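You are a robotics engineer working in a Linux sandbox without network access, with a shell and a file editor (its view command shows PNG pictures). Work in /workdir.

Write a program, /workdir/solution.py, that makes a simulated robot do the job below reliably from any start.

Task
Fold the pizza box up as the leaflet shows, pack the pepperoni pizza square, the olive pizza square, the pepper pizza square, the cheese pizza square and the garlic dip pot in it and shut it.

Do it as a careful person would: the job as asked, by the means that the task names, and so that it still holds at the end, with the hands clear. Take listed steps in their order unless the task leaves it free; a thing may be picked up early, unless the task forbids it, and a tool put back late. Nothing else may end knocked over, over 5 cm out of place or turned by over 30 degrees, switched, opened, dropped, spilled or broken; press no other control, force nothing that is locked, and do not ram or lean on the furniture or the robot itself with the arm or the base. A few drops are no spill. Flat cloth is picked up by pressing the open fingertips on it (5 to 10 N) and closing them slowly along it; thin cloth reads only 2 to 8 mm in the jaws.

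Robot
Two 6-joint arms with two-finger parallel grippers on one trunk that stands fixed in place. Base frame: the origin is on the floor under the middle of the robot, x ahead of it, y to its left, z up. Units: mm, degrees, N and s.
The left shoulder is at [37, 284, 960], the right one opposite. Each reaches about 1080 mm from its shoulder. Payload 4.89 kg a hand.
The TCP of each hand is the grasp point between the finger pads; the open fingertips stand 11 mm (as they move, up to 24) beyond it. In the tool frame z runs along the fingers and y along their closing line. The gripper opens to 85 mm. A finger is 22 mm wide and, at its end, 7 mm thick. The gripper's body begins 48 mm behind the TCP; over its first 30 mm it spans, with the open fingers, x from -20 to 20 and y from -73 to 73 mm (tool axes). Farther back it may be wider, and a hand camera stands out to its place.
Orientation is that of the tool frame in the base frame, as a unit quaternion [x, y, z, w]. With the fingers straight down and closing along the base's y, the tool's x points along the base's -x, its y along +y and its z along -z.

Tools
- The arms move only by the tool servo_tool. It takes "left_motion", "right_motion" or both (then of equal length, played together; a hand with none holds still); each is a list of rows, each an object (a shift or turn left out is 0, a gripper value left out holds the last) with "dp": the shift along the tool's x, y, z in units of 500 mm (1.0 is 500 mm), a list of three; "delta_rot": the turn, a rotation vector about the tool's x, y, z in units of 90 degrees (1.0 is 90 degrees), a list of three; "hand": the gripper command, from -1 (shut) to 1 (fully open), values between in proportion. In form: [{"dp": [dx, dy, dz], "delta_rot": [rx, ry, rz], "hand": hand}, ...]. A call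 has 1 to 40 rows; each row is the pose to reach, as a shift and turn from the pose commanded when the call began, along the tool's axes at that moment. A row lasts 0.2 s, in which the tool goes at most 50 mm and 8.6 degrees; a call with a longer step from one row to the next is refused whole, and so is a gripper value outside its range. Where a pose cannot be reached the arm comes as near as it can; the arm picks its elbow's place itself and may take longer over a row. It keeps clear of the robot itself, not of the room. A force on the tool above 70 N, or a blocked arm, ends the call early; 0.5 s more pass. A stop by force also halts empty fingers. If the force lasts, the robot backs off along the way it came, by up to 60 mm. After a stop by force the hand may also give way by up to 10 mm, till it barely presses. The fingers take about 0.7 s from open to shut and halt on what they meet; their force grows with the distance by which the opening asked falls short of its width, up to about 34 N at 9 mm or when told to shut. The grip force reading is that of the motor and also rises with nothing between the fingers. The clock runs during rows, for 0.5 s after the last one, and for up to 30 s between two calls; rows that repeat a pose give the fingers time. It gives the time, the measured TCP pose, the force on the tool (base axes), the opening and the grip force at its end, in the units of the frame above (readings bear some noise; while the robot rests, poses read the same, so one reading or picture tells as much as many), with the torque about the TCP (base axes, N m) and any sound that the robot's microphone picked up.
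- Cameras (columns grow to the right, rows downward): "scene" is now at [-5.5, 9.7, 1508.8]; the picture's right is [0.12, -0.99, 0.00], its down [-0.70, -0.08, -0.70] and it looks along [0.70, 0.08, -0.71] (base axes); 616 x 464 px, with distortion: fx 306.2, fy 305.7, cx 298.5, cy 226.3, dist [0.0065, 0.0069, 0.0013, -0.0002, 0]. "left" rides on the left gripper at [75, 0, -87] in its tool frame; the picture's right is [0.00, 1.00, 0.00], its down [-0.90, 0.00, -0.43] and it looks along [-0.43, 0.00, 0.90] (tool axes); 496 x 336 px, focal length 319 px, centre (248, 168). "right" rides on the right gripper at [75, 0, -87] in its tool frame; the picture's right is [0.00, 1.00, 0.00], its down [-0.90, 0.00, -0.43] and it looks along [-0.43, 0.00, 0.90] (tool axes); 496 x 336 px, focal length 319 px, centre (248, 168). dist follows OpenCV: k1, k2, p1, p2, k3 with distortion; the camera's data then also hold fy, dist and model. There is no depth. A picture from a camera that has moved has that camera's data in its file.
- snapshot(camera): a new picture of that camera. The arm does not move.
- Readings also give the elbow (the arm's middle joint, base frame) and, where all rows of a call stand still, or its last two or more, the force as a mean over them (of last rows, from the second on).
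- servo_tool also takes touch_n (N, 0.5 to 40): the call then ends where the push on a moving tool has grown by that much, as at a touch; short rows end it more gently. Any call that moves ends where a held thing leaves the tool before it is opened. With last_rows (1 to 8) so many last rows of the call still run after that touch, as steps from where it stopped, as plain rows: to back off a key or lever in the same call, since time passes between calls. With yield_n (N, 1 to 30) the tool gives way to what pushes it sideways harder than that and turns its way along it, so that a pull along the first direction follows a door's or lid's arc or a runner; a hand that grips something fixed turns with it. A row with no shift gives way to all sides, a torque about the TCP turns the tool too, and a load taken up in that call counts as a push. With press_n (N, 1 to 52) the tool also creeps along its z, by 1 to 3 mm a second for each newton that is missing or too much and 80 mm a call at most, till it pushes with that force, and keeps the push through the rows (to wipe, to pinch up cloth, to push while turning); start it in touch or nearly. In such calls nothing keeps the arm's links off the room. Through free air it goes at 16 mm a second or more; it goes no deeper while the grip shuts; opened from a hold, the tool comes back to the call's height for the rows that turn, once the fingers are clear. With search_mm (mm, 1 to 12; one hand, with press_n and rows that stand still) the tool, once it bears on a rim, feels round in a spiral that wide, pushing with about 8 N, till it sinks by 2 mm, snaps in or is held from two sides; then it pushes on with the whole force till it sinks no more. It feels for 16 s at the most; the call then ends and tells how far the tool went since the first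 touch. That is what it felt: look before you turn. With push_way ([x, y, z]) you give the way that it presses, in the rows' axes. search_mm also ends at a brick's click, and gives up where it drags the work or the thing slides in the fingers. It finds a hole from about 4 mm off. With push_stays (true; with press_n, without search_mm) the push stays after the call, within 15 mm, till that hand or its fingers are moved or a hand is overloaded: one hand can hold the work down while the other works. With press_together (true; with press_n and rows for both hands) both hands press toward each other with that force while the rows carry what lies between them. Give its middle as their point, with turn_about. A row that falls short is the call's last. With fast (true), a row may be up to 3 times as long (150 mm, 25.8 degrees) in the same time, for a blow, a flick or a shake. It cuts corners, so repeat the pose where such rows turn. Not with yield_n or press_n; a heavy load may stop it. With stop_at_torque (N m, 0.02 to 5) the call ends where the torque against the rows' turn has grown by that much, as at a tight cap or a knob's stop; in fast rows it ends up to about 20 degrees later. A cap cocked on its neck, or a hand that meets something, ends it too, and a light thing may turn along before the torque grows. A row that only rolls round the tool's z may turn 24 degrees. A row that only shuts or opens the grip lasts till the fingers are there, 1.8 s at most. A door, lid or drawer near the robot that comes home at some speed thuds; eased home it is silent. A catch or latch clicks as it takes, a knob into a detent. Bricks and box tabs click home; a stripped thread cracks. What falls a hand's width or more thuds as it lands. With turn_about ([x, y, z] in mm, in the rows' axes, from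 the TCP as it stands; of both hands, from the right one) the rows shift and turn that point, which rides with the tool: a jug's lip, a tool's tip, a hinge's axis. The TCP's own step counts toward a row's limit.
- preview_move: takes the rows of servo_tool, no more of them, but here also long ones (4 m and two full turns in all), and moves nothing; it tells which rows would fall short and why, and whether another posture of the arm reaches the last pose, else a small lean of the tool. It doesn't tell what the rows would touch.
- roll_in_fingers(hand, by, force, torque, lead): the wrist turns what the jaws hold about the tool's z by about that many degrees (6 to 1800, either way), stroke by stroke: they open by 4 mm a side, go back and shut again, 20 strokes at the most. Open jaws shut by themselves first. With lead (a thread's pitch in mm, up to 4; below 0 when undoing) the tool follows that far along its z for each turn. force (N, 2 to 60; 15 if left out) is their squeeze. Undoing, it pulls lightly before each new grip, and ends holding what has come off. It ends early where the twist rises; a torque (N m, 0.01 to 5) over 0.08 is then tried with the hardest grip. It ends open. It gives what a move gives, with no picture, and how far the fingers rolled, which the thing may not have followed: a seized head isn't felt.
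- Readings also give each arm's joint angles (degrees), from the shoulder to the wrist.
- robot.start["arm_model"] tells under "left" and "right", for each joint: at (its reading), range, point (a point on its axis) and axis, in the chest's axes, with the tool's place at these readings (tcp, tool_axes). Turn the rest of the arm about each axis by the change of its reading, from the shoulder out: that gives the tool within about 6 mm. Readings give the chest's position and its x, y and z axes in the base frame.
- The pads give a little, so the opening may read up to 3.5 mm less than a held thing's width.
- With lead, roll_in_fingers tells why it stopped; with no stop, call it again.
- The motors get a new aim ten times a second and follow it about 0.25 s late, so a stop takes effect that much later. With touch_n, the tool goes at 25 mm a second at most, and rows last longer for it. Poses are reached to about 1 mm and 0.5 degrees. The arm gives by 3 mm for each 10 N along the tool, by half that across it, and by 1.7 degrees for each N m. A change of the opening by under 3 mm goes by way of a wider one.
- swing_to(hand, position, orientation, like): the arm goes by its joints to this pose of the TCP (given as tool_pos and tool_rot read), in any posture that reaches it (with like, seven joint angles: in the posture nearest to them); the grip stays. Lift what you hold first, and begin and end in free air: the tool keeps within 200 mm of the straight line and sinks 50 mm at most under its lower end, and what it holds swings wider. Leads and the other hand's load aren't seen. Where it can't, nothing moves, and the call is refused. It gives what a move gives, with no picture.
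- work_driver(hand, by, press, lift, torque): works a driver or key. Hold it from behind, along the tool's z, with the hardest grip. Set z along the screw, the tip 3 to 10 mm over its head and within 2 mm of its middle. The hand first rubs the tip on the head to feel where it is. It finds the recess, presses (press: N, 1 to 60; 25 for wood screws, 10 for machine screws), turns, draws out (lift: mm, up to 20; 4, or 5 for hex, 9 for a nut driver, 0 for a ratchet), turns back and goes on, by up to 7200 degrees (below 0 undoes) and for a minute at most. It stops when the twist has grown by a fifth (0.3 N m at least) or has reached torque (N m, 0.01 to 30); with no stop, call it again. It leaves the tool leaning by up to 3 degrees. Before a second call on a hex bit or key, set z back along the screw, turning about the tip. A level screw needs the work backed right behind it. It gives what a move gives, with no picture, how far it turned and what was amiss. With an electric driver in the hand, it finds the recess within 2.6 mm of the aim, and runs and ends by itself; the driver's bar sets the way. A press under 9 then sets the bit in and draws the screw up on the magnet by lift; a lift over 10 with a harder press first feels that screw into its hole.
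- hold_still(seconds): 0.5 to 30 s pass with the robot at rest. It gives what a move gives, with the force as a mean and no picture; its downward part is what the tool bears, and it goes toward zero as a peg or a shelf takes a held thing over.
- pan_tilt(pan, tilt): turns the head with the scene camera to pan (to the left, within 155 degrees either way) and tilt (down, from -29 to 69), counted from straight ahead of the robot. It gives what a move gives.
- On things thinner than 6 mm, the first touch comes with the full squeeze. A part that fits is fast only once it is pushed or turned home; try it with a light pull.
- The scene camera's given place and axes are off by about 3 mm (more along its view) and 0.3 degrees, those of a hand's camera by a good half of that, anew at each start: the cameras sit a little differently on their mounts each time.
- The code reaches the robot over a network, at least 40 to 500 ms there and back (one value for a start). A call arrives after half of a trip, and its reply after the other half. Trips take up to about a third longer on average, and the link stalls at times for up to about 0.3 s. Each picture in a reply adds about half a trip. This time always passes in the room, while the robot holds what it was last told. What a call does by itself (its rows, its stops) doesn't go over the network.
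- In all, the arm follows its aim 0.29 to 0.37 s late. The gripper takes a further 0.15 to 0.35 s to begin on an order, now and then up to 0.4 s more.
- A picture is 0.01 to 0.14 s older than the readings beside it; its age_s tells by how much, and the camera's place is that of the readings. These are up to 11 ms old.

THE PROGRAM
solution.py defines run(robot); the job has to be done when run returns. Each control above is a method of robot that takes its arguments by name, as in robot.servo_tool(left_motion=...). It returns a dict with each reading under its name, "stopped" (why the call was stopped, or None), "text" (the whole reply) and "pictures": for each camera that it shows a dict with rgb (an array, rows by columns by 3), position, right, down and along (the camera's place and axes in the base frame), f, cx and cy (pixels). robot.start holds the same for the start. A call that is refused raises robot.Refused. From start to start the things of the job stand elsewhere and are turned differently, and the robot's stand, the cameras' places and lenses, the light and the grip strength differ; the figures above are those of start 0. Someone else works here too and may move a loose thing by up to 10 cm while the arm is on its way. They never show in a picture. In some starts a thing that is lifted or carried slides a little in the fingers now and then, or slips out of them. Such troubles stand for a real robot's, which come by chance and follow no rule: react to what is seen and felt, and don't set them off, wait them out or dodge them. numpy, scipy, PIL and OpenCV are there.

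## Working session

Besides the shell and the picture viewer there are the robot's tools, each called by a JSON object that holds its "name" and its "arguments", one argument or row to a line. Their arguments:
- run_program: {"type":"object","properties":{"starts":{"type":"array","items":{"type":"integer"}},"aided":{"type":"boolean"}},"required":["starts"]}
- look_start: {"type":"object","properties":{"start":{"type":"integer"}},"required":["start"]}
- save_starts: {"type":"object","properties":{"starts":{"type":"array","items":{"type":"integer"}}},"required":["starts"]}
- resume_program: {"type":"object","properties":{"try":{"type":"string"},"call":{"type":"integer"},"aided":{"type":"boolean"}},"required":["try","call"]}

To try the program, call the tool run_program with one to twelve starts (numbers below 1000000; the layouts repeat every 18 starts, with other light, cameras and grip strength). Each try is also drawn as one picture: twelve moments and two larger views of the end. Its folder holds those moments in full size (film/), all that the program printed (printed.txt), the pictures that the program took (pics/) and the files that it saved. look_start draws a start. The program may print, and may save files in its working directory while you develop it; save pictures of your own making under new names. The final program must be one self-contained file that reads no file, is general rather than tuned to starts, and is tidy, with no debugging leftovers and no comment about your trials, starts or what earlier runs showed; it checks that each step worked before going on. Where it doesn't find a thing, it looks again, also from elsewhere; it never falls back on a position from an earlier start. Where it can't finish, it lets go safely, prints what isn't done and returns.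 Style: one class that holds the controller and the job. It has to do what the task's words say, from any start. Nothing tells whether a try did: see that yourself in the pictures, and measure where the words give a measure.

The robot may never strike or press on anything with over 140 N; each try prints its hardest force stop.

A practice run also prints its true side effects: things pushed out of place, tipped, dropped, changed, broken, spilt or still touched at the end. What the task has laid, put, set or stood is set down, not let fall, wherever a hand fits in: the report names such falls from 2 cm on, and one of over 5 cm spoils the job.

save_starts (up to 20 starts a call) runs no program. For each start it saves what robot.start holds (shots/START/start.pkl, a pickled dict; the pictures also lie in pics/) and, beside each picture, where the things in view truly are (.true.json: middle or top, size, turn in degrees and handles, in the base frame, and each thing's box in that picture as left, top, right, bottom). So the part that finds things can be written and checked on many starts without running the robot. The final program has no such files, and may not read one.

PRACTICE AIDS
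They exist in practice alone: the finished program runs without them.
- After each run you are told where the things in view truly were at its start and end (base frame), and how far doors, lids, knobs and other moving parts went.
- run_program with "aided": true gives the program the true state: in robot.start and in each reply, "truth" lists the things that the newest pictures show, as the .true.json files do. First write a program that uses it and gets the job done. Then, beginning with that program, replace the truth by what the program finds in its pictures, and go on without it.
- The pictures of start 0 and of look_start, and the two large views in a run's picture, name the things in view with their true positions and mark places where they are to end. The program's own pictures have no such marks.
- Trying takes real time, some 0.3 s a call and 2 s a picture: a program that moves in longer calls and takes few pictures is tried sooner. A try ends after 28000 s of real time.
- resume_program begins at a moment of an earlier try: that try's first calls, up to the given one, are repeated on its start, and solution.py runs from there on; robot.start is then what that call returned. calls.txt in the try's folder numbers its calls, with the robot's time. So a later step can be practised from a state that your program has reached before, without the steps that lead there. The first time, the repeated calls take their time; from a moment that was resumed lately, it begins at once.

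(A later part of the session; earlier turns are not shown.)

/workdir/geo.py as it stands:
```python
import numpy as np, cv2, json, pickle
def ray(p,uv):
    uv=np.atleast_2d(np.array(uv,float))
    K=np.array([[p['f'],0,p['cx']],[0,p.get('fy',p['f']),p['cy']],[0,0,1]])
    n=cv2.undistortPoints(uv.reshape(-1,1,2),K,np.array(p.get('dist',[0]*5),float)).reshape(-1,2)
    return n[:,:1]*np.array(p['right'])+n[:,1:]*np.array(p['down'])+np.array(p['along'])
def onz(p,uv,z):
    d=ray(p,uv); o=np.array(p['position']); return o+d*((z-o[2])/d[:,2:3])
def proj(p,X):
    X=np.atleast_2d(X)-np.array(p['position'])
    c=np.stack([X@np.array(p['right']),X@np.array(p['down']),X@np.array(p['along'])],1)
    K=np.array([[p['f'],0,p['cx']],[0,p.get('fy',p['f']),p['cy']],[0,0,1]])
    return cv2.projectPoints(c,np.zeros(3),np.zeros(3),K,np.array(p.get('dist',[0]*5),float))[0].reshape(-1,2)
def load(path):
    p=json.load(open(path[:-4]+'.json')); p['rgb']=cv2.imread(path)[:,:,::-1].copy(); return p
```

```bash
cd /workdir && cat > solution.py <<'EOF'
import numpy as np, os, sys
from scipy.spatial.transform import Rotation as Rot, Slerp
class C:
    def __init__(s,robot):
        s.r=robot; s.last=robot.start
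        s.cmd={h:(np.array(robot.start[h+'_tool_pos']),Rot.from_quat(robot.start[h+'_tool_rot']).as_matrix()) for h in('left','right')}
    def move(s,h,p,R,hand=None,v=40,w=7,**kw):
        p0,R0=s.cmd[h]; p=np.array(p,float)
        rv=Rot.from_matrix(R0.T@R).as_rotvec()
        n=int(max(1,np.ceil(np.linalg.norm(p-p0)/v),np.ceil(np.degrees(np.linalg.norm(rv))/w)))
        rows=[]
        for i in range(1,n+1):
            row=dict(dp=list(R0.T@(p-p0)*i/n/500),delta_rot=list(rv*i/n/(np.pi/2)))
            if hand is not None: row['hand']=hand
            rows.append(row)
        s.last=s.r.servo_tool(**{h+'_motion':rows},**kw); s.cmd[h]=(p,R)
        print(h,np.round(p),'->',s.last[h+'_tool_pos'],s.last['stopped'],s.last[h+'_contact_force'],list(s.last.get('pictures',{})))
        return s.last
def run(robot):
    print(os.getcwd(),os.path.exists('/workdir/geo.py'),[m for m in dir(robot) if not m.startswith('_')])
    c=C(robot)
    D=np.diag([-1.,1,-1])
    R=Rot.from_euler('y',-47,degrees=True).as_matrix()@D
    al=R@np.array([-.43,0,.903]); print(al)
    o=c.move('left',[700,200,950],R); print(o['text'])
    for z,x in((975,1072),(850,1033)):
        for y in (270,160,60):
            cam=np.array([x,y,z])-al*200
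            c.move('left',cam-R@np.array([75,0,-87]),R)
            o=robot.snapshot(camera='left')
    print(o['text'])
    c.move('left',[700,200,950],R)
    R=Rot.from_euler('y',25,degrees=True).as_matrix()@D
    for y in (450,200,30):
        c.move('left',np.array([760,y,1040])-R@np.array([75,0,-87]),R)
        o=robot.snapshot(camera='left')
    o=robot.snapshot(camera='scene')
    o=robot.snapshot(camera='right')
EOF
```

```text
(no output)
```

{"name": "run_program", "arguments": {
  "starts": [0],
  "aided": true
}}

```text
start 0: the program ran to its end; ended at 34 s after 22 calls; force stops 0; side effects: none; picture: runs/002_start0/film.png
truly, at the start (base frame, mm): pizza box middle [799.0, 186.0, 741.0], turned 12.0 degrees; pepperoni pizza square middle [854.0, -198.0, 754.0], turned 90.0 degrees; pizza box inside top [798.0, 187.0, 743.0], turned 12.0 degrees; olive pizza square middle [859.0, -110.0, 754.0], turned 85.0 degrees; pepper pizza square middle [754.0, -193.0, 754.0], turned 83.0 degrees; cheese pizza square middle [759.0, -105.0, 754.0], turned 89.0 degrees; garlic dip pot middle [660.0, -144.0, 754.0], turned 87.0 degrees; pizza box left back ear middle [656.0, 284.0, 741.0], turned to 0.0 degrees (shut 90.0, open 0.0); pizza box left side middle [680.0, 161.0, 741.0], turned to 0.0 degrees (shut 90.0, open 0.0); pizza box left lid wing middle [640.0, 408.0, 741.0], turned to 0.0 degrees (shut 90.0, open 0.0); pizza box left front ear middle [706.0, 37.0, 741.0], turned to -0.0 degrees (shut 90.0, open 0.0); baking tray middle [760.0, -149.0, 744.0], turned 87.0 degrees; pizza box back wall middle [774.0, 309.0, 741.0], turned to -0.0 degrees (shut 90.0, open 0.0); pizza box lid middle [749.0, 427.0, 741.0], turned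 to 0.0 degrees (shut 90.0, open 0.0)
truly, at the end (base frame, mm): pizza box middle [799.0, 186.0, 741.0], turned 12.0 degrees; pepperoni pizza square middle [854.0, -198.0, 754.0], turned 90.0 degrees; pizza box inside top [798.0, 187.0, 743.0], turned 12.0 degrees; olive pizza square middle [859.0, -110.0, 754.0], turned 85.0 degrees; pepper pizza square middle [754.0, -193.0, 754.0], turned 83.0 degrees; cheese pizza square middle [759.0, -105.0, 754.0], turned 89.0 degrees; garlic dip pot middle [660.0, -144.0, 754.0], turned 87.0 degrees; pizza box front wall middle [824.0, 62.0, 741.0], turned to -0.0 degrees (shut 90.0, open 0.0); pizza box wall top middle [829.0, 36.0, 741.0], turned to 0.0 degrees (shut 90.0, open 0.0); pizza box left front ear middle [706.0, 37.0, 741.0], turned to -0.0 degrees (shut 90.0, open 0.0); pizza box inner wall middle [835.0, 9.0, 741.0], turned to 0.0 degrees (shut 90.0, open 0.0); pizza box left side middle [680.0, 161.0, 741.0], turned to 0.0 degrees (shut 90.0, open 0.0); pizza box right front ear middle [942.0, 85.0, 741.0], turned to -0.0 degrees (shut 90.0, open 0.0); pizza box right side middle [917.0, 210.0, 741.0], turned to 0.0 degrees (shut 90.0, open 0.0); pizza box back wall middle [774.0, 309.0, 741.0], turned to -0.0 degrees (shut 90.0, open 0.0); pizza box left back ear middle [656.0, 284.0, 741.0], turned to 0.0 degrees (shut 90.0, open 0.0)
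truly, parts that move: pizza box left back ear turns from 90 (shut) to 0 (open) degrees: 0 at the start, 0 to 0 on the way, 0 at the end; pizza box left side turns from 90 (shut) to 0 (open) degrees: 0 at the start, 0 to 0 on the way, 0 at the end; pizza box left lid wing turns from 90 (shut) to 0 (open) degrees: 0 at the start, 0 to 0 on the way, 0 at the end; pizza box left front ear turns from 90 (shut) to 0 (open) degrees: -0 at the start, -0 to -0 on the way, -0 at the end; pizza box back wall turns from 90 (shut) to 0 (open) degrees: -0 at the start, -0 to -0 on the way, -0 at the end; pizza box lid turns from 90 (shut) to 0 (open) degrees: 0 at the start, 0 to 0 on the way, 0 at the end; pizza box front wall turns from 90 (shut) to 0 (open) degrees: -0 at the start, -0 to -0 on the way, -0 at the end; pizza box wall top turns from 90 (shut) to 0 (open) degrees: 0 at the start, 0 to 0 on the way, 0 at the end
/workdir/runs/002_start0 True ['Refused', 'start']
[ 0.95367169  0.         -0.30136243]
left [700. 200. 950.] -> [699.7, 200.4, 948.9] None [-0.1, -0.6, 0.8] []
time: 2.2
left_tool_pos: [699.7, 200.4, 948.9]
left_tool_rot: [-0.001, 0.918, 0.002, 0.397]
left_contact_force: [-0.1, -0.6, 0.8]
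left_wrist_torque: [0.02, -0.01, -0.03]
left_width: 85.5
left_gripper_force: 0.0
left_joint angles: [10.3, 24.7, 0.0, 116.0, 187.0, 97.6, 7.1]
left_elbow: [234.1, 381.4, 1347.9]
right_tool_pos: [540.1, -259.7, 1058.9]
right_tool_rot: [0.0, 1.0, 0.0, 0.0]
right_contact_force: [1.0, 0.7, -0.7]
right_wrist_torque: [-0.01, 0.01, 0.02]
right_width: 85.0
right_gripper_force: 0.1
right_joint angles: [3.1, 0.7, 0.0, 101.7, 102.4, 90.0, 3.1]
right_elbow: [67.9, -415.5, 1387.4]
left joints allow a turn about the tool's z of: [180.0, -160.0]
chest position: [0.0, 0.1, 960.0]
chest axes: [[1.0, 0.0, -0.0001], [0.0, 1.0, 0.0], [0.0001, 0.0, 1.0]]
head pan, tilt: [6.9, 45.2]
left [ 996.  270. 1031.] -> [994.7, 271.8, 1030.3] None [0.1, 0.0, 0.4] []
left [ 996.  160. 1031.] -> [999.1, 161.7, 1030.9] None [-0.6, 0.2, 1.1] []
left [ 996.   60. 1031.] -> [996.9, 61.8, 1031.2] None [0.2, -0.2, 0.8] []
left [957. 270. 906.] -> [957.7, 269.3, 907.1] None [-0.2, 0.2, 0.4] []
left [957. 160. 906.] -> [957.1, 159.8, 906.3] None [0.6, -0.5, 0.2] []
left [957.  60. 906.] -> [958.0, 57.4, 905.3] None [0.6, 0.5, 0.2] []
taken
left [700. 200. 950.] -> [699.8, 201.6, 948.9] None [0.0, 0.3, 0.3] []
left [791. 450. 929.] -> [791.1, 450.7, 929.5] None [-0.1, 0.1, 0.0] []
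left [791. 200. 929.] -> [793.1, 201.7, 928.5] None [-0.2, 0.8, -0.2] []
left [791.  30. 929.] -> [788.7, 112.0, 928.5] None [0.0, -0.5, 0.7] []
```

```bash
cd /workdir && ls -R runs/002_start0 | head -60; cat runs/002_start0/calls.txt | cut -c1-200 | head; python3 -c "
import cv2,glob,numpy as np
fs=sorted(glob.glob('runs/002_start0/pics/*_left.png')); print(fs)
ims=[cv2.imread(f)[::-1,::-1] for f in fs if '000' not in f.split('/')[-1]]
cv2.imwrite('v/a.png',np.vstack([np.hstack(ims[:3]),np.hstack(ims[3:6])]))
cv2.imwrite('v/b.png',np.hstack(ims[6:9]))
"
```

```text
runs/002_start0:
calls.txt
film
film.png
pics
printed.txt
solution.py

runs/002_start0/film:
00_0s.png
01_5s.png
02_5s.png
03_10s.png
04_17s.png
05_17s.png
06_23s.png
07_23s.png
08_30s.png
09_33s.png
10_33s.png
11_34s.png

runs/002_start0/pics:
000_left.json
000_left.png
000_right.json
000_right.png
000_scene.json
000_scene.png
003_left.json
003_left.png
006_left.json
006_left.png
008_left.json
008_left.png
011_left.json
011_left.png
014_left.json
014_left.png
016_left.json
016_left.png
020_left.json
020_left.png
023_left.json
023_left.png
025_left.json
025_left.png
026_scene.json
026_scene.png
027_right.json
027_right.png
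1 2.2 s servo_tool
2 4.9 s servo_tool
3 5.2 s snapshot
4 7.8 s servo_tool
5 8.2 s snapshot
6 9.9 s servo_tool
7 10.2 s snapshot
8 13.7 s servo_tool
9 14.0 s snapshot
10 16.7 s servo_tool
['runs/002_start0/pics/000_left.png', 'runs/002_start0/pics/003_left.png', 'runs/002_start0/pics/006_left.png', 'runs/002_start0/pics/008_left.png', 'runs/002_start0/pics/011_left.png', 'runs/002_start0/pics/014_left.png', 'runs/002_start0/pics/016_left.png', 'runs/002_start0/pics/020_left.png', 'runs/002_start0/pics/023_left.png', 'runs/002_start0/pics/025_left.png']
```

View /workdir/v/a.png

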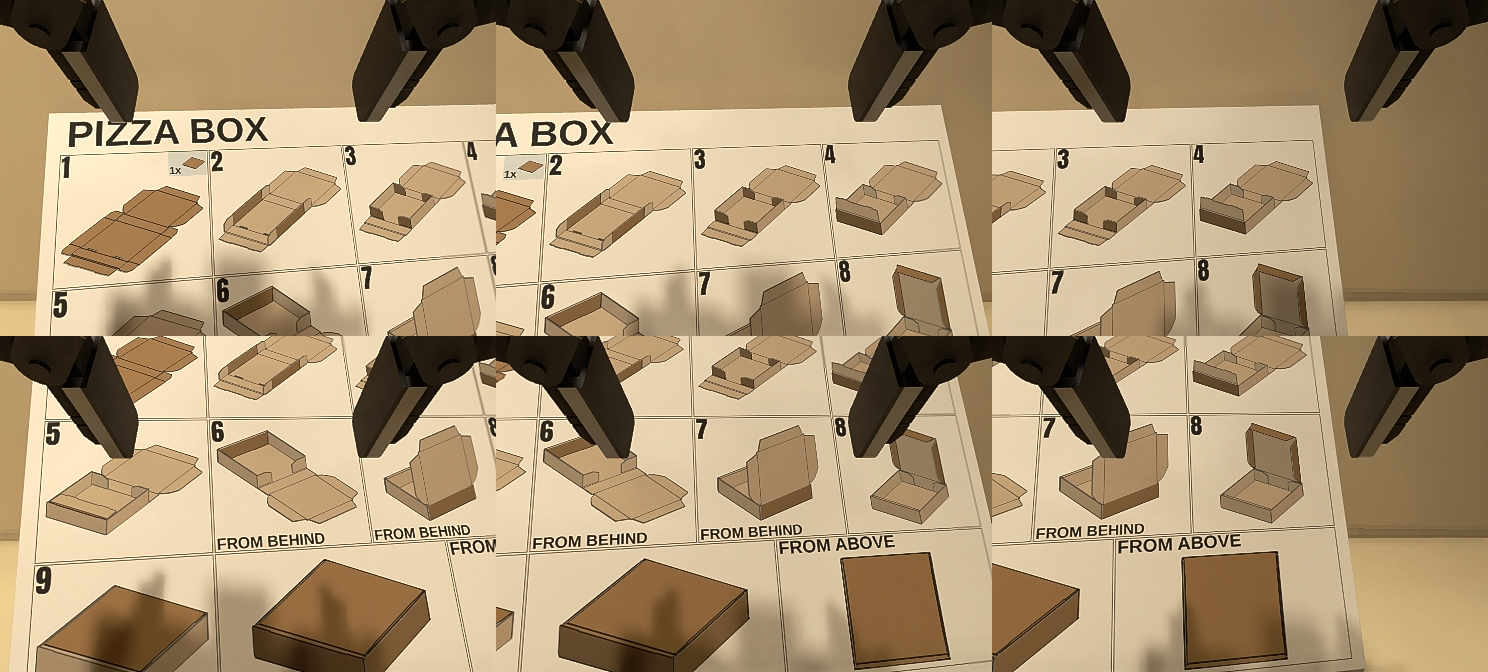

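View /workdir/v/b.png

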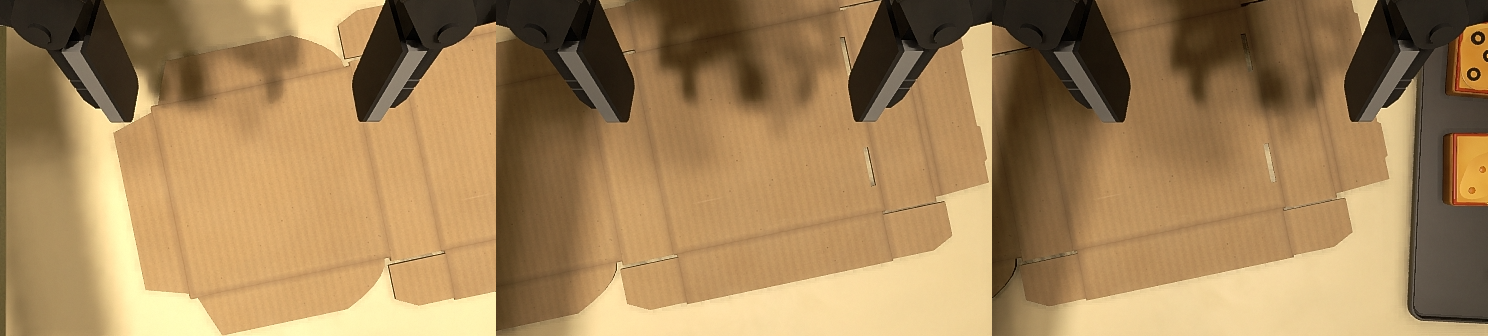

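```bash
cd /workdir && python3 -c "
import cv2,numpy as np
a=cv2.imread('v/a.png')
def c(x,y,w=170,h=130): return cv2.resize(a[y:y+h,x:x+w],(170*3,130*3),interpolation=cv2.INTER_CUBIC)
cv2.imwrite('v/c.png',np.vstack([np.hstack([c(535,150),c(680,140),c(820,135)]),np.hstack([c(40,420),c(205,415),c(690,415)]),np.hstack([c(1185,410),c(545,545,210,127),c(1150,542)])]))
"
```

```text
(no output)
```

View /workdir/v/c.png

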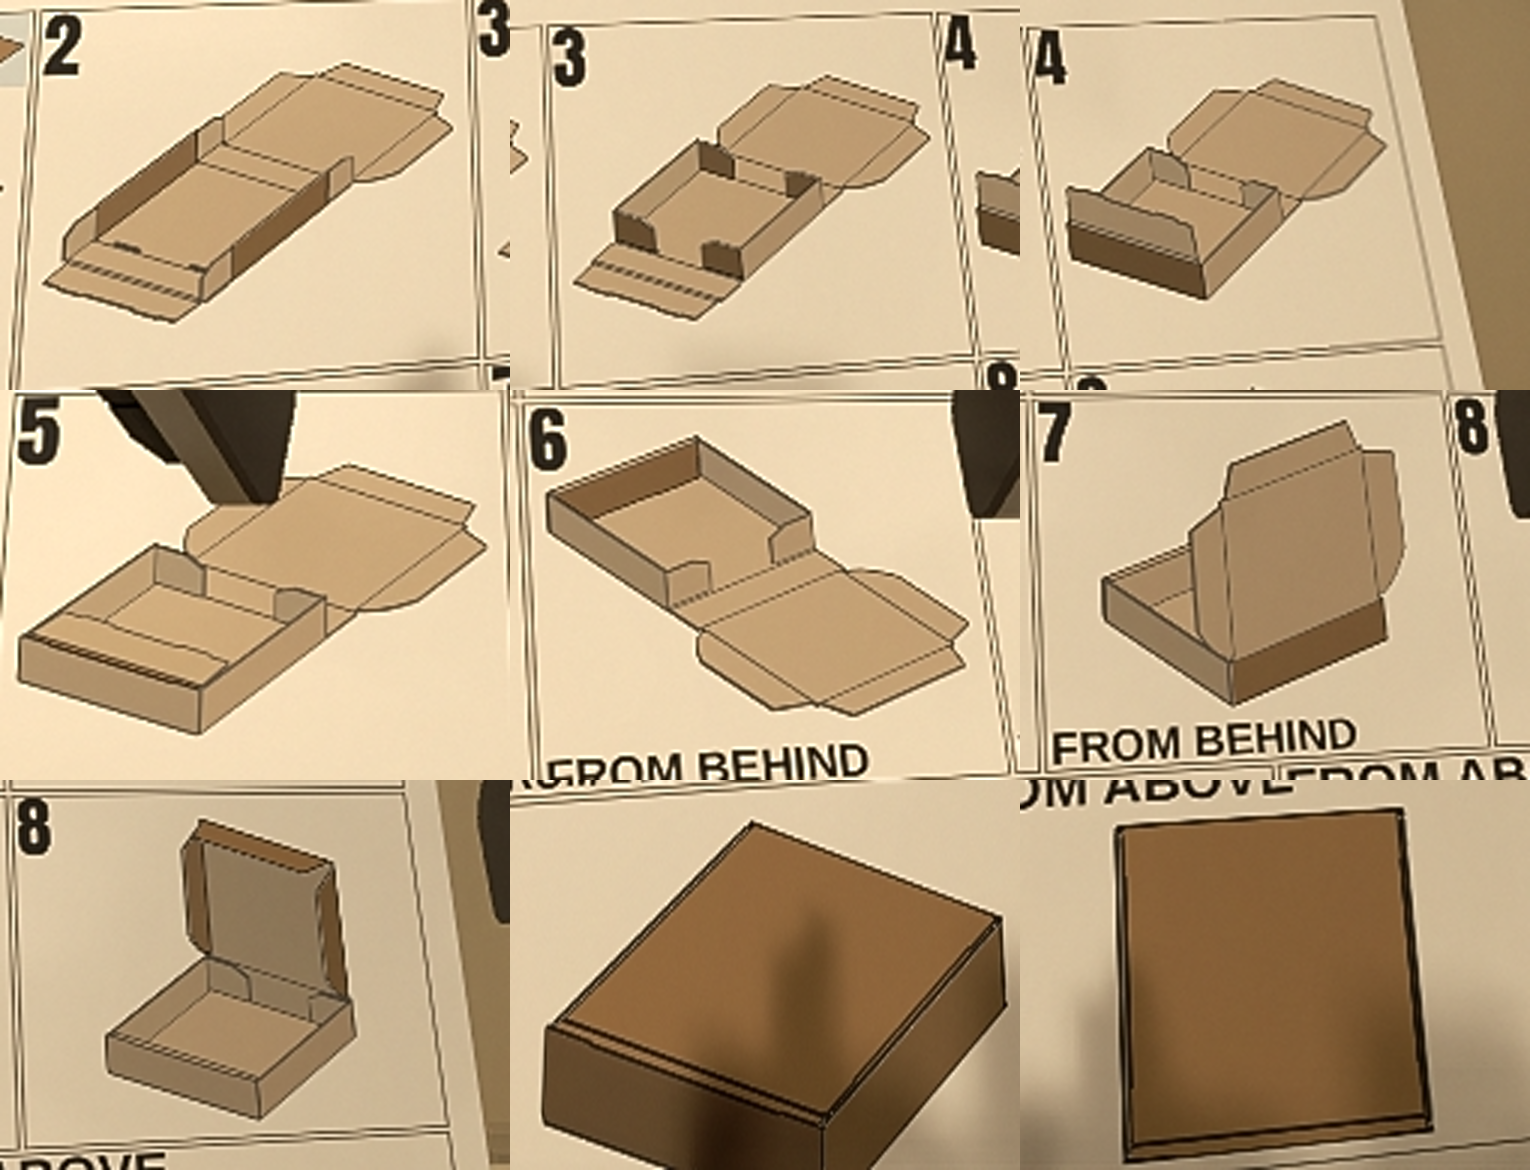

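```bash
cd /workdir && cat >> geo.py <<'EOF'
def ortho(p,c,yaw,u0,u1,v0,v1,s,z):
    # image columns = -v (lid at left), rows = -u (robot at bottom)
    V,U=np.meshgrid(np.arange(v1,v0,-1/s),np.arange(u1,u0,-1/s))
    a=np.radians(yaw)
    X=np.stack([c[0]+U*np.cos(a)-V*np.sin(a),c[1]+U*np.sin(a)+V*np.cos(a),np.full_like(U,z)],-1).reshape(-1,3)-np.array(p['position'])
    x=X@np.array(p['right']);y=X@np.array(p['down']);w=X@np.array(p['along'])
    x/=w;y/=w
    k=p.get('dist',[0]*5); r2=x*x+y*y; g=1+k[0]*r2+k[1]*r2*r2
    xd=x*g+2*k[2]*x*y+k[3]*(r2+2*x*x); yd=y*g+k[2]*(r2+2*y*y)+2*k[3]*x*y
    return cv2.remap(p['rgb'],(xd*p['f']+p['cx']).reshape(U.shape).astype(np.float32),(yd*p.get('fy',p['f'])+p['cy']).reshape(U.shape).astype(np.float32),cv2.INTER_CUBIC)
EOF
python3 -c "
from geo import *
ims=[]
for n in ('020','023'):
    p=load(f'runs/002_start0/pics/{n}_left.png')
    ims.append(ortho(p,(799,186),11.6,-160,160,-230,400,2.5,743))
im=ims[1].copy(); im[:,:int((400-120)*2.5)]=ims[0][:,:int((400-120)*2.5)]
im=im[:,:,::-1].copy()
for v in range(-220,400,20):
    x=int((400-v)*2.5); cv2.line(im,(x,790),(x,800),(255,0,0),1); cv2.line(im,(x,396),(x,404),(255,0,0),1); cv2.putText(im,str(v),(x-14,786),0,0.4,(255,0,0))
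for u in range(-140,160,20):
    y=int((160-u)*2.5); cv2.line(im,(0,y),(10,y),(255,0,0),1); cv2.putText(im,str(u),(12,y+4),0,0.4,(255,0,0))
cv2.imwrite('v/a.png',im)
"
```

```text
(no output)
```

View /workdir/v/a.png

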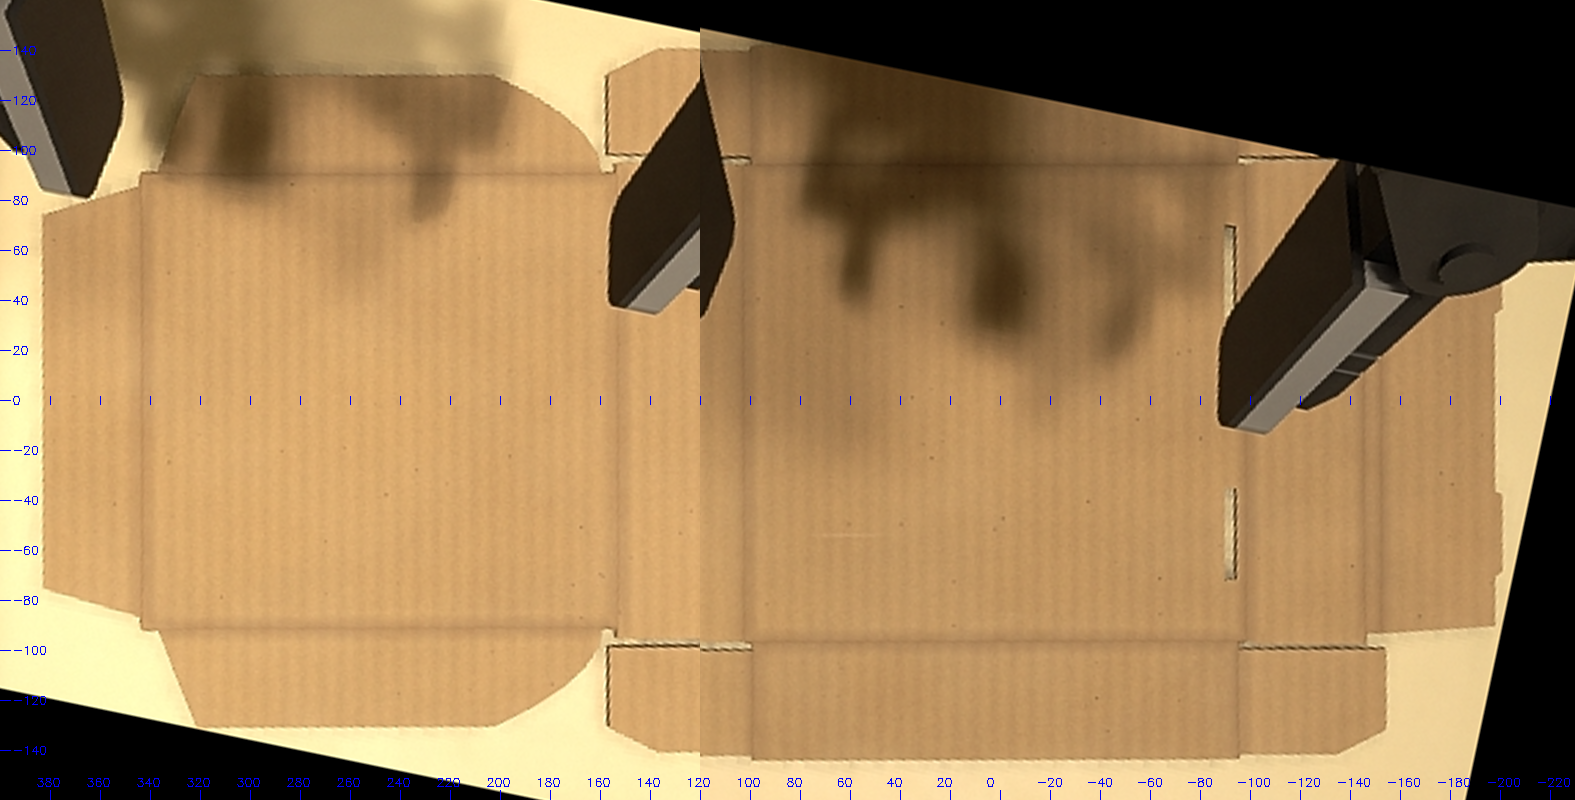

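```bash
cd /workdir
cat > dev.py <<'EOF'
import numpy as np, time
from scipy.spatial.transform import Rotation as Rot
np.set_printoptions(precision=1,suppress=True,linewidth=200)
D=np.diag([-1.,1,-1])
def rot(ax,deg):
    ax=np.array({'x':(1,0,0),'y':(0,1,0),'z':(0,0,1)}[ax] if isinstance(ax,str) else ax,float)
    return Rot.from_rotvec(ax/np.linalg.norm(ax)*np.radians(deg)).as_matrix()
def frame(z,y):
    z=np.array(z,float);z/=np.linalg.norm(z);y=np.array(y,float);y-=z*(y@z);y/=np.linalg.norm(y)
    return np.stack([np.cross(y,z),y,z],1)
def g(w): return float(np.clip(w/42.5-1,-1,1))
class C:
    def __init__(s,robot,verbose=True):
        s.r=robot; s.last=robot.start; s.v=verbose
        s.cmd={h:s.pose(h) for h in('left','right')}
        s.T={}; s.note(robot.start)
    def note(s,o):
        t=o.get('truth')
        if t:
            if isinstance(t,dict): t=t['things']
            s.now={x['name']:x for x in t}; s.T.update(s.now)
    def pose(s,h): return np.array(s.last[h+'_tool_pos']),Rot.from_quat(s.last[h+'_tool_rot']).as_matrix()
    def F(s,h): return np.array(s.last[h+'_contact_force'])
    def line(s,h,p,R=None,w=None,v=40,a=7,n=None,frm=None):
        p0,R0=frm[:2] if frm else s.cmd[h]; p=np.array(p,float); R=R0 if R is None else R
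        rv=Rot.from_matrix(R0.T@R).as_rotvec()
        n=n or int(max(1,np.ceil(np.linalg.norm(p-p0)/v),np.ceil(np.degrees(np.linalg.norm(rv))/a)))
        return [(p0+(p-p0)*i/n,R0@Rot.from_rotvec(rv*i/n).as_matrix(),w) for i in range(1,n+1)]
    def play(s,tag='',left=None,right=None,**kw):
        P={h:list(x) for h,x in(('left',left),('right',right)) if x}
        n=max(len(x) for x in P.values())
        for x in P.values(): x+=[x[-1]]*(n-len(x))
        for k in range(0,n,40):
            A={}
            for h,x in P.items():
                p0,R0=s.cmd[h]; rows=[]
                for p,R,w in x[k:k+40]:
                    row=dict(dp=list(R0.T@(p-p0)/500),delta_rot=list(Rot.from_matrix(R0.T@R).as_rotvec()/(np.pi/2)))
                    if w is not None: row['hand']=g(w)
                    rows.append(row)
                A[h+'_motion']=rows
            s.last=s.r.servo_tool(**A,**kw)
            for h,x in P.items():
                tgt=x[k:k+40][-1]
                s.cmd[h]=tgt[:2]
                if s.last['stopped'] or 'press_n' in kw:
                    p,R=s.pose(h); f=R.T@s.F(h)
                    s.cmd[h]=(p-R@(f*[.15,.15,.3]),tgt[1] if np.linalg.norm(Rot.from_matrix(R.T@tgt[1]).as_rotvec())<.03 else R)
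                if s.v: print(f"t{s.last['time']:.1f} {tag} {h[0]} aim{tgt[0]} err{s.pose(h)[0]-tgt[0]} F{s.F(h)} w{s.last[h+'_width']} {s.last['stopped'] or ''}",[l for l in s.last['text'].split('\n') if any(k in l.lower() for k in('sound','hear','click','short','thud'))] or '')
            if s.last['stopped']: break
        return s.last
    def move(s,h,p,R=None,w=None,v=40,a=7,n=None,tag='',still=0,**kw):
        L=s.line(h,p,R,w,v,a,n); L+=[L[-1]]*still
        return s.play(tag,**{h:L},**kw)
    def snap(s,*cams):
        seen={}
        for c in cams or('scene',):
            o=s.r.snapshot(camera=c); s.note(o); seen.update(getattr(s,'now',{}))
        b=seen.get('pizza box')
        print('   TRUTH',(b['centre'],b['yaw'],b['tilt']) if b else '',{n[10:]:x['now'] for n,x in seen.items() if 'now' in x and abs(x['now'])>0.5})
        return o
    def box(s):
        b=s.T['pizza box']; a=s.T['pizza box left side']; 
        s.c=np.array([*b['centre'][:2],740.]); s.B=rot('z',b['yaw'])
    def W(s,u,v,z): return s.c+s.B@np.array([u,v,z],float)
EOF
cat > solution.py <<'EOF'
import sys; sys.path.insert(0,'/workdir')
from dev import *
def run(robot):
    c=C(robot); c.box(); B=c.B; W=c.W
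    # right: holder, tilted
    Rr=B@rot('x',35)@D@rot('z',-90)
    Rl=B@rot('x',-10)@D@rot('z',90)
    print(Rr,Rl)
    c.move('left',W(-170,20,100),Rl,w=0,still=3)
    c.move('left',W(-170,20,35),still=3)
    Rl=B@D@rot('z',90)
    c.move('left',W(-170,20,35),Rl,still=3)
    o=c.move('left',W(-170,20,5),touch_n=3,v=2); print(o['text'])
    print(robot.hold_still(seconds=1)['text'])
    for i in range(4):
        c.move('left',c.cmd['left'][0]-[0,0,1],still=2)
    c.snap('left','scene')
    c.move('left',W(-170,20,45),still=3)
    c.move('left',W(-170,20,45),w=85,still=3)
    o=c.move('left',W(-170,20,0),touch_n=3,v=2)
    c.move('left',W(-170,20,45),still=3)
    c.move('left',W(-170,20,45),w=0,still=3)
    c.move('right',W(0,-40,120),Rr,w=0,still=3)
    c.move('right',W(0,-40,35),still=3)
    o=c.move('right',W(0,-40,0),touch_n=10,v=2); print(o['text'])
    c.snap('left','right','scene')
EOF
```

```text
(no output)
```

{"name": "run_program", "arguments": {
  "starts": [0],
  "aided": true
}}

```text
start 0: the program ran to its end; ended at 45 s after 22 calls; force stops 0; side effects: pizza box is still touched; picture: runs/003_start0/film.png
truly, at the start (base frame, mm): pizza box middle [799.0, 186.0, 741.0], turned 12.0 degrees; pepperoni pizza square middle [854.0, -198.0, 754.0], turned 90.0 degrees; pizza box inside top [798.0, 187.0, 743.0], turned 12.0 degrees; olive pizza square middle [859.0, -110.0, 754.0], turned 85.0 degrees; pepper pizza square middle [754.0, -193.0, 754.0], turned 83.0 degrees; cheese pizza square middle [759.0, -105.0, 754.0], turned 89.0 degrees; garlic dip pot middle [660.0, -144.0, 754.0], turned 87.0 degrees; pizza box left back ear middle [656.0, 284.0, 741.0], turned to 0.0 degrees (shut 90.0, open 0.0); pizza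 box left side middle [680.0, 161.0, 741.0], turned to 0.0 degrees (shut 90.0, open 0.0); pizza box left lid wing middle [640.0, 408.0, 741.0], turned to 0.0 degrees (shut 90.0, open 0.0); pizza box left front ear middle [706.0, 37.0, 741.0], turned to -0.0 degrees (shut 90.0, open 0.0); baking tray middle [760.0, -149.0, 744.0], turned 87.0 degrees; pizza box back wall middle [774.0, 309.0, 741.0], turned to -0.0 degrees (shut 90.0, open 0.0); pizza box lid middle [749.0, 427.0, 741.0], turned to 0.0 degrees (shut 90.0, open 0.0)
truly, at the end (base frame, mm): pizza box middle [799.0, 186.0, 741.0], turned 12.0 degrees; pepperoni pizza square middle [854.0, -198.0, 754.0], turned 90.0 degrees; olive pizza square middle [859.0, -110.0, 754.0], turned 85.0 degrees; cheese pizza square middle [759.0, -105.0, 754.0], turned 89.0 degrees; garlic dip pot middle [660.0, -144.0, 754.0], turned 87.0 degrees; pizza box left side middle [681.0, 161.0, 742.0], turned to 0.0 degrees (shut 90.0, open 0.0); pizza box front wall middle [824.0, 62.0, 742.0], turned to 0.0 degrees (shut 90.0, open 0.0); pizza box wall top middle [829.0, 36.0, 742.0], turned to -0.0 degrees (shut 90.0, open 0.0); pizza box left back ear middle [656.0, 284.0, 742.0], turned to 0.0 degrees (shut 90.0, open 0.0); pizza box right side middle [917.0, 210.0, 741.0], turned to 0.0 degrees (shut 90.0, open 0.0); pizza box inner wall middle [835.0, 9.0, 742.0], turned to -0.0 degrees (shut 90.0, open 0.0); pizza box left front ear middle [706.0, 37.0, 742.0], turned to 0.0 degrees (shut 90.0, open 0.0); pizza box back wall middle [774.0, 309.0, 742.0], turned to 0.0 degrees (shut 90.0, open 0.0); pizza box right back ear middle [892.0, 332.0, 742.0], turned to 0.0 degrees (shut 90.0, open 0.0); pizza box left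 lid wing middle [640.0, 408.0, 742.0], turned to 0.0 degrees (shut 90.0, open 0.0); leaflet middle [1074.0, 195.0, 873.0], turned -83.0 degrees
truly, parts that move: pizza box left back ear turns from 90 (shut) to 0 (open) degrees: 0 at the start, 0 to 0 on the way, 0 at the end; pizza box left side turns from 90 (shut) to 0 (open) degrees: 0 at the start, 0 to 0 on the way, 0 at the end; pizza box left lid wing turns from 90 (shut) to 0 (open) degrees: 0 at the start, 0 to 0 on the way, 0 at the end; pizza box left front ear turns from 90 (shut) to 0 (open) degrees: -0 at the start, -0 to -0 on the way, 0 at the end; pizza box back wall turns from 90 (shut) to 0 (open) degrees: -0 at the start, -0 to -0 on the way, 0 at the end; pizza box lid turns from 90 (shut) to 0 (open) degrees: 0 at the start, 0 to 0 on the way, -0 at the end; pizza box front wall turns from 90 (shut) to 0 (open) degrees: -0 at the start, -0 to -0 on the way, 0 at the end; pizza box wall top turns from 90 (shut) to 0 (open) degrees: 0 at the start, 0 to 0 on the way, -0 at the end
3.1, 0.7, 0.0, 101.7, 102.4, 90.0, 3.1]
right_elbow: [67.9, -415.5, 1387.4]
chest position: [-0.1, 0.1, 960.0]
chest axes: [[1.0, 0.0, 0.0], [0.0, 1.0, 0.0], [0.0, 0.0, 1.0]]
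head pan, tilt: [6.9, 45.2]
t13.7  l aim[628.3 170.2 763.1] err[-0.   0.   0.9] F[-1.  -0.3  2.1] w0.2  
t15.3  l aim[628.3 170.2 762.1] err[-0.   0.   1.9] F[-1.6  0.5  5. ] w0.2  
t16.9  l aim[628.3 170.2 761.1] err[-0.   0.   2.8] F[-2.4  0.4  7. ] w0.2  
t18.5  l aim[628.3 170.2 760.1] err[-0.   0.   3.8] F[-2.6  1.2  7.7] w0.2  
   TRUTH ([799.0, 186.0, 741.0], 12.0, 0) {}
t21.3  l aim[628.6 170.2 785. ] err[ 0.2 -0.   0.9] F[ 0.   0.1 -0.1] w0.2  
t24.1  l aim[628.6 170.2 785. ] err[ 0.2 -0.   0.8] F[-0.1  0.1 -0.3] w84.9  
t28.8  l aim[628.6 170.2 740. ] err[ 0.1  0.2 13.9] F[-1.1 -1.   0.2] w84.9 stopped in row 19 (left hand): the force on the tool changed by as much as was asked; the commanded pose now lies on the row's line, as far along as the tool got 
t30.6  l aim[628.6 170.2 785. ] err[-0.5 -1.2  1.1] F[0.4 0.4 1.3] w84.9  
t33.6  l aim[628.6 170.2 785. ] err[-0.5 -1.2  1. ] F[ 0.  -0.3 -0.2] w0.1  
t38.4  r aim[807.3 146.9 860. ] err[0.2 0.4 0.6] F[-0.9 -0.8 -0.2] w0.1  
t40.6  r aim[807.3 146.9 775. ] err[ 0.1  0.4 -0.2] F[ 0.   0.4 -0.8] w0.1  
t43.1  r aim[807.3 146.9 740. ] err[-0.3  0.2 28.8] F[0.1 0.4 1.5] w0.1 stopped in row 8 (right hand): the force on the tool changed by as much as was asked; the commanded pose now lies on the row's line, as far along as the tool got 
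time: 43.1
left_tool_pos: [628.1, 168.7, 786.1]
left_tool_rot: [0.629, 0.778, -0.001, 0.0]
left_contact_force: [-0.6, 0.3, -0.1]
left_wrist_torque: [0.02, 0.01, -0.02]
left_width: 0.1
left_gripper_force: 24.2
left_joint angles: [11.4, 33.9, 0.0, 102.6, 136.4, 89.9, -66.6]
left_elbow: [291.6, 363.3, 1313.4]
right_tool_pos: [807.0, 147.1, 768.8]
right_tool_rot: [0.741, -0.601, -0.233, -0.189]
right_contact_force: [0.1, 0.4, 1.5]
right_wrist_torque: [0.0, -0.01, 0.03]
right_width: 0.1
right_gripper_force: 24.1
right_joint angles: [20.4, 73.1, 0.0, 35.7, 114.7, 55.6, -79.6]
right_elbow: [441.8, -270.6, 1084.1]
right joints allow a turn about the tool's z of: [250.0, -90.0]
chest position: [-0.1, 0.1, 960.0]
chest axes: [[1.0, 0.0, 0.0], [0.0, 1.0, 0.0], [0.0, 0.0, 1.0]]
head pan, tilt: [6.9, 45.2]
stopped in row 8 (right hand): the force on the tool changed by as much as was asked; the commanded pose now lies on the row's line, as far along as the tool got
   TRUTH ([799.0, 186.0, 741.0], 12.0, 0) {}
```

```bash
cd /workdir && cat > solution.py <<'EOF'
import sys; sys.path.insert(0,'/workdir')
from dev import *
def run(robot):
    c=C(robot); c.box(); B=c.B=rot('z',11.6); W=c.W
    Rr=B@rot('x',35)@D@rot('z',-90)
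    Rl=B@D@rot('z',90)
    c.play('go',left=c.line('left',W(-165,20,60),Rl,0),right=c.line('right',W(30,-40,120),Rr,0))
    c.move('right',W(30,-40,35),still=3)
    o=c.move('right',W(30,-40,0),touch_n=10,v=2)
    c.move('right',c.cmd['right'][0]-[0,0,5],still=3)
    c.move('left',W(-165,20,30),still=3)
    c.move('left',W(-165,20,5),touch_n=3,v=2)
    z0=24.0
    c.move('left',W(-165,20,z0),still=2)
    c.move('left',W(-130,20,z0),touch_n=3,v=1)
    u=(B.T@(c.pose('left')[0]-c.c))[0]; print('edge',u)
    c.move('left',W(u+0.8,20,z0),still=3)
    L=48
    for a in (5,10,20,30,45,60):
        r=np.radians(a)
        c.move('left',W(u+1.0+L*(1-np.cos(r)),20,z0+L*np.sin(r)),still=3,v=2,tag=a)
        c.snap('left')
    c.snap('scene')
    c.move('left',W(u-10,20,z0+L*np.sin(r)),still=3)
    c.snap('left')
    robot.hold_still(seconds=10)
    c.snap('left')
EOF
```

```text
(no output)
```

{"name": "run_program", "arguments": {
  "starts": [0],
  "aided": true
}}

```text
start 0: the program ran to its end; ended at 57 s after 26 calls; force stops 0; side effects: pizza box is still touched; picture: runs/004_start0/film.png
truly, at the start (base frame, mm): pizza box middle [799.0, 186.0, 741.0], turned 12.0 degrees; pepperoni pizza square middle [854.0, -198.0, 754.0], turned 90.0 degrees; pizza box inside top [798.0, 187.0, 743.0], turned 12.0 degrees; olive pizza square middle [859.0, -110.0, 754.0], turned 85.0 degrees; pepper pizza square middle [754.0, -193.0, 754.0], turned 83.0 degrees; cheese pizza square middle [759.0, -105.0, 754.0], turned 89.0 degrees; garlic dip pot middle [660.0, -144.0, 754.0], turned 87.0 degrees; pizza box left back ear middle [656.0, 284.0, 741.0], turned to 0.0 degrees (shut 90.0, open 0.0); pizza box left side middle [680.0, 161.0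, 741.0], turned to 0.0 degrees (shut 90.0, open 0.0); pizza box left lid wing middle [640.0, 408.0, 741.0], turned to 0.0 degrees (shut 90.0, open 0.0); pizza box left front ear middle [706.0, 37.0, 741.0], turned to -0.0 degrees (shut 90.0, open 0.0); baking tray middle [760.0, -149.0, 744.0], turned 87.0 degrees; pizza box back wall middle [774.0, 309.0, 741.0], turned to -0.0 degrees (shut 90.0, open 0.0); pizza box lid middle [749.0, 427.0, 741.0], turned to 0.0 degrees (shut 90.0, open 0.0)
truly, at the end (base frame, mm): pizza box middle [812.0, 189.0, 741.0], turned 12.0 degrees; pepperoni pizza square middle [854.0, -198.0, 754.0], turned 90.0 degrees; pizza box inside top [811.0, 191.0, 743.0], turned 12.0 degrees; olive pizza square middle [859.0, -110.0, 754.0], turned 85.0 degrees; pepper pizza square middle [754.0, -193.0, 754.0], turned 83.0 degrees; cheese pizza square middle [759.0, -105.0, 754.0], turned 89.0 degrees; pizza box left side middle [694.0, 164.0, 741.0], turned to -0.0 degrees (shut 90.0, open 0.0); pizza box front wall middle [838.0, 66.0, 741.0], turned to 0.0 degrees (shut 90.0, open 0.0); pizza box right side middle [930.0, 215.0, 742.0], turned to 0.0 degrees (shut 90.0, open 0.0); pizza box wall top middle [844.0, 40.0, 742.0], turned to -0.0 degrees (shut 90.0, open 0.0); pizza box left back ear middle [667.0, 286.0, 742.0], turned to 0.0 degrees (shut 90.0, open 0.0); pizza box right front ear middle [956.0, 90.0, 742.0], turned to -0.0 degrees (shut 90.0, open 0.0); pizza box inner wall middle [850.0, 13.0, 741.0], turned to -0.0 degrees (shut 90.0, open 0.0); pizza box left front ear middle [721.0, 39.0, 742.0], turned to 0.0 degrees (shut 90.0, open 0.0); pizza box back wall middle [785.0, 312.0, 741.0], turned to -0.0 degrees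 (shut 90.0, open 0.0); pizza box right back ear middle [903.0, 337.0, 742.0], turned to 0.0 degrees (shut 90.0, open 0.0)
truly, parts that move: pizza box left back ear turns from 90 (shut) to 0 (open) degrees: 0 at the start, 0 to 0 on the way, 0 at the end; pizza box left side turns from 90 (shut) to 0 (open) degrees: 0 at the start, 0 to 0 on the way, -0 at the end; pizza box left lid wing turns from 90 (shut) to 0 (open) degrees: 0 at the start, 0 to 0 on the way, 0 at the end; pizza box left front ear turns from 90 (shut) to 0 (open) degrees: -0 at the start, -0 to -0 on the way, 0 at the end; pizza box back wall turns from 90 (shut) to 0 (open) degrees: -0 at the start, -0 to -0 on the way, -0 at the end; pizza box lid turns from 90 (shut) to 0 (open) degrees: 0 at the start, 0 to 0 on the way, 0 at the end; pizza box front wall turns from 90 (shut) to 0 (open) degrees: -0 at the start, -0 to -0 on the way, 0 at the end; pizza box right side turns from 90 (shut) to 0 (open) degrees: 0 at the start, 0 to 0 on the way, 0 at the end
t4.1 go l aim[633.3 172.4 800. ] err[ 1.  -0.4 -0.1] F[-0.2 -0.6  0.8] w0.0  
t4.1 go r aim[836.4 152.8 860. ] err[-0.3 -1.  -0.1] F[ 0.4 -0.5  0.3] w0.0  
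t6.3  r aim[836.4 152.8 775. ] err[ 2.3 -0.4  0.4] F[ 0.3 -0.1 -0.5] w0.0  
t8.9  r aim[836.4 152.8 740. ] err[ 0.5  0.3 28.7] F[-0.4  0.4  2.3] w0.0 stopped in row 9 (right hand): the force on the tool changed by as much as was asked; the commanded pose now lies on the row's line, as far along as the tool got 
t10.6  r aim[836.9 153.2 763.2] err[ 0.2 -0.3  5.3] F[-3.3  0.   7.9] w0.0  
t12.5  l aim[633.3 172.4 770. ] err[-0.9 -1.   0.3] F[ 0.4 -0.4  0.3] w0.0  
t14.5  l aim[633.3 172.4 745. ] err[-0.  -1.1 18.8] F[0.1 0.  1.5] w0.0 stopped in row 6 (left hand): the force on the tool changed by as much as was asked; the commanded pose now lies on the row's line, as far along as the tool got 
t16.1  l aim[633.3 172.4 764. ] err[ 0.3 -0.3  0.8] F[ 0.9 -0.6 -0.3] w0.0  
t22.5  l aim[667.6 179.5 764. ] err[-8.3 -2.3 -0.1] F[ 0.   0.5 -0.5] w0.0 stopped in row 28 (left hand): the force on the tool changed by as much as was asked; the commanded pose now lies on the row's line, as far along as the tool got 
edge -138.6161480751129
t24.3  l aim[660.  177.9 764. ] err[-0.2  1.2 -0.1] F[ 0.2 -0.9  0. ] w0.0  
t26.5 5 l aim[660.4 178.  768.2] err[-0.5  1.3  0.6] F[ 0.4  0.4 -0.3] w0.0  
   TRUTH ([812.0, 189.0, 741.0], 12.0, 0) {}
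t29.2 10 l aim[660.9 178.1 772.3] err[-0.2  0.5  0.4] F[-0.5  0.  -0.3] w0.0  
   TRUTH ([812.0, 189.0, 741.0], 12.0, 0) {}
t32.3 20 l aim[663.  178.5 780.4] err[-0.4  1.2  0.2] F[-0.4  0.4  0.4] w0.0  
   TRUTH ([812.0, 189.0, 741.0], 12.0, 0) {}
t35.4 30 l aim[666.5 179.2 788. ] err[-0.6  0.9  0.3] F[-0.7 -0.4  0.1] w0.0  
   TRUTH ([812.0, 189.0, 741.0], 12.0, 0) {}
t38.9 45 l aim[673.9 180.7 797.9] err[-0.1  0.8  0.5] F[0.8 0.3 0.3] w0.0  
   TRUTH ([812.0, 189.0, 741.0], 12.0, 0) {}
t42.3 60 l aim[683.7 182.7 805.6] err[-1.3  1.4  0.5] F[0.2 0.2 0.3] w0.0  
   TRUTH ([812.0, 189.0, 741.0], 12.0, 0) {}
   TRUTH ([812.0, 189.0, 741.0], 12.0, 0) {}
t45.1  l aim[649.4 175.7 805.6] err[-1.4  1.5  1.4] F[ 0.8 -0.5  0.8] w0.0  
   TRUTH ([812.0, 189.0, 742.0], 12.0, 0) {}
   TRUTH ([812.0, 189.0, 741.0], 12.0, 0) {}
```

```bash
cd /workdir && cut -c1-150 runs/004*/printed.txt
```

```text
t4.1 go l aim[633.3 172.4 800. ] err[ 1.  -0.4 -0.1] F[-0.2 -0.6  0.8] w0.0  
t4.1 go r aim[836.4 152.8 860. ] err[-0.3 -1.  -0.1] F[ 0.4 -0.5  0.3] w0.0  
t6.3  r aim[836.4 152.8 775. ] err[ 2.3 -0.4  0.4] F[ 0.3 -0.1 -0.5] w0.0  
t8.9  r aim[836.4 152.8 740. ] err[ 0.5  0.3 28.7] F[-0.4  0.4  2.3] w0.0 stopped in row 9 (right hand): the force on the tool changed by as much as w
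t10.6  r aim[836.9 153.2 763.2] err[ 0.2 -0.3  5.3] F[-3.3  0.   7.9] w0.0  
t12.5  l aim[633.3 172.4 770. ] err[-0.9 -1.   0.3] F[ 0.4 -0.4  0.3] w0.0  
t14.5  l aim[633.3 172.4 745. ] err[-0.  -1.1 18.8] F[0.1 0.  1.5] w0.0 stopped in row 6 (left hand): the force on the tool changed by as much as was 
t16.1  l aim[633.3 172.4 764. ] err[ 0.3 -0.3  0.8] F[ 0.9 -0.6 -0.3] w0.0  
t22.5  l aim[667.6 179.5 764. ] err[-8.3 -2.3 -0.1] F[ 0.   0.5 -0.5] w0.0 stopped in row 28 (left hand): the force on the tool changed by as much as 
edge -138.6161480751129
t24.3  l aim[660.  177.9 764. ] err[-0.2  1.2 -0.1] F[ 0.2 -0.9  0. ] w0.0  
t26.5 5 l aim[660.4 178.  768.2] err[-0.5  1.3  0.6] F[ 0.4  0.4 -0.3] w0.0  
   TRUTH ([812.0, 189.0, 741.0], 12.0, 0) {}
t29.2 10 l aim[660.9 178.1 772.3] err[-0.2  0.5  0.4] F[-0.5  0.  -0.3] w0.0  
   TRUTH ([812.0, 189.0, 741.0], 12.0, 0) {}
t32.3 20 l aim[663.  178.5 780.4] err[-0.4  1.2  0.2] F[-0.4  0.4  0.4] w0.0  
   TRUTH ([812.0, 189.0, 741.0], 12.0, 0) {}
t35.4 30 l aim[666.5 179.2 788. ] err[-0.6  0.9  0.3] F[-0.7 -0.4  0.1] w0.0  
   TRUTH ([812.0, 189.0, 741.0], 12.0, 0) {}
t38.9 45 l aim[673.9 180.7 797.9] err[-0.1  0.8  0.5] F[0.8 0.3 0.3] w0.0  
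   TRUTH ([812.0, 189.0, 741.0], 12.0, 0) {}
t42.3 60 l aim[683.7 182.7 805.6] err[-1.3  1.4  0.5] F[0.2 0.2 0.3] w0.0  
   TRUTH ([812.0, 189.0, 741.0], 12.0, 0) {}
   TRUTH ([812.0, 189.0, 741.0], 12.0, 0) {}
t45.1  l aim[649.4 175.7 805.6] err[-1.4  1.5  1.4] F[ 0.8 -0.5  0.8] w0.0  
   TRUTH ([812.0, 189.0, 742.0], 12.0, 0) {}
   TRUTH ([812.0, 189.0, 741.0], 12.0, 0) {}
```

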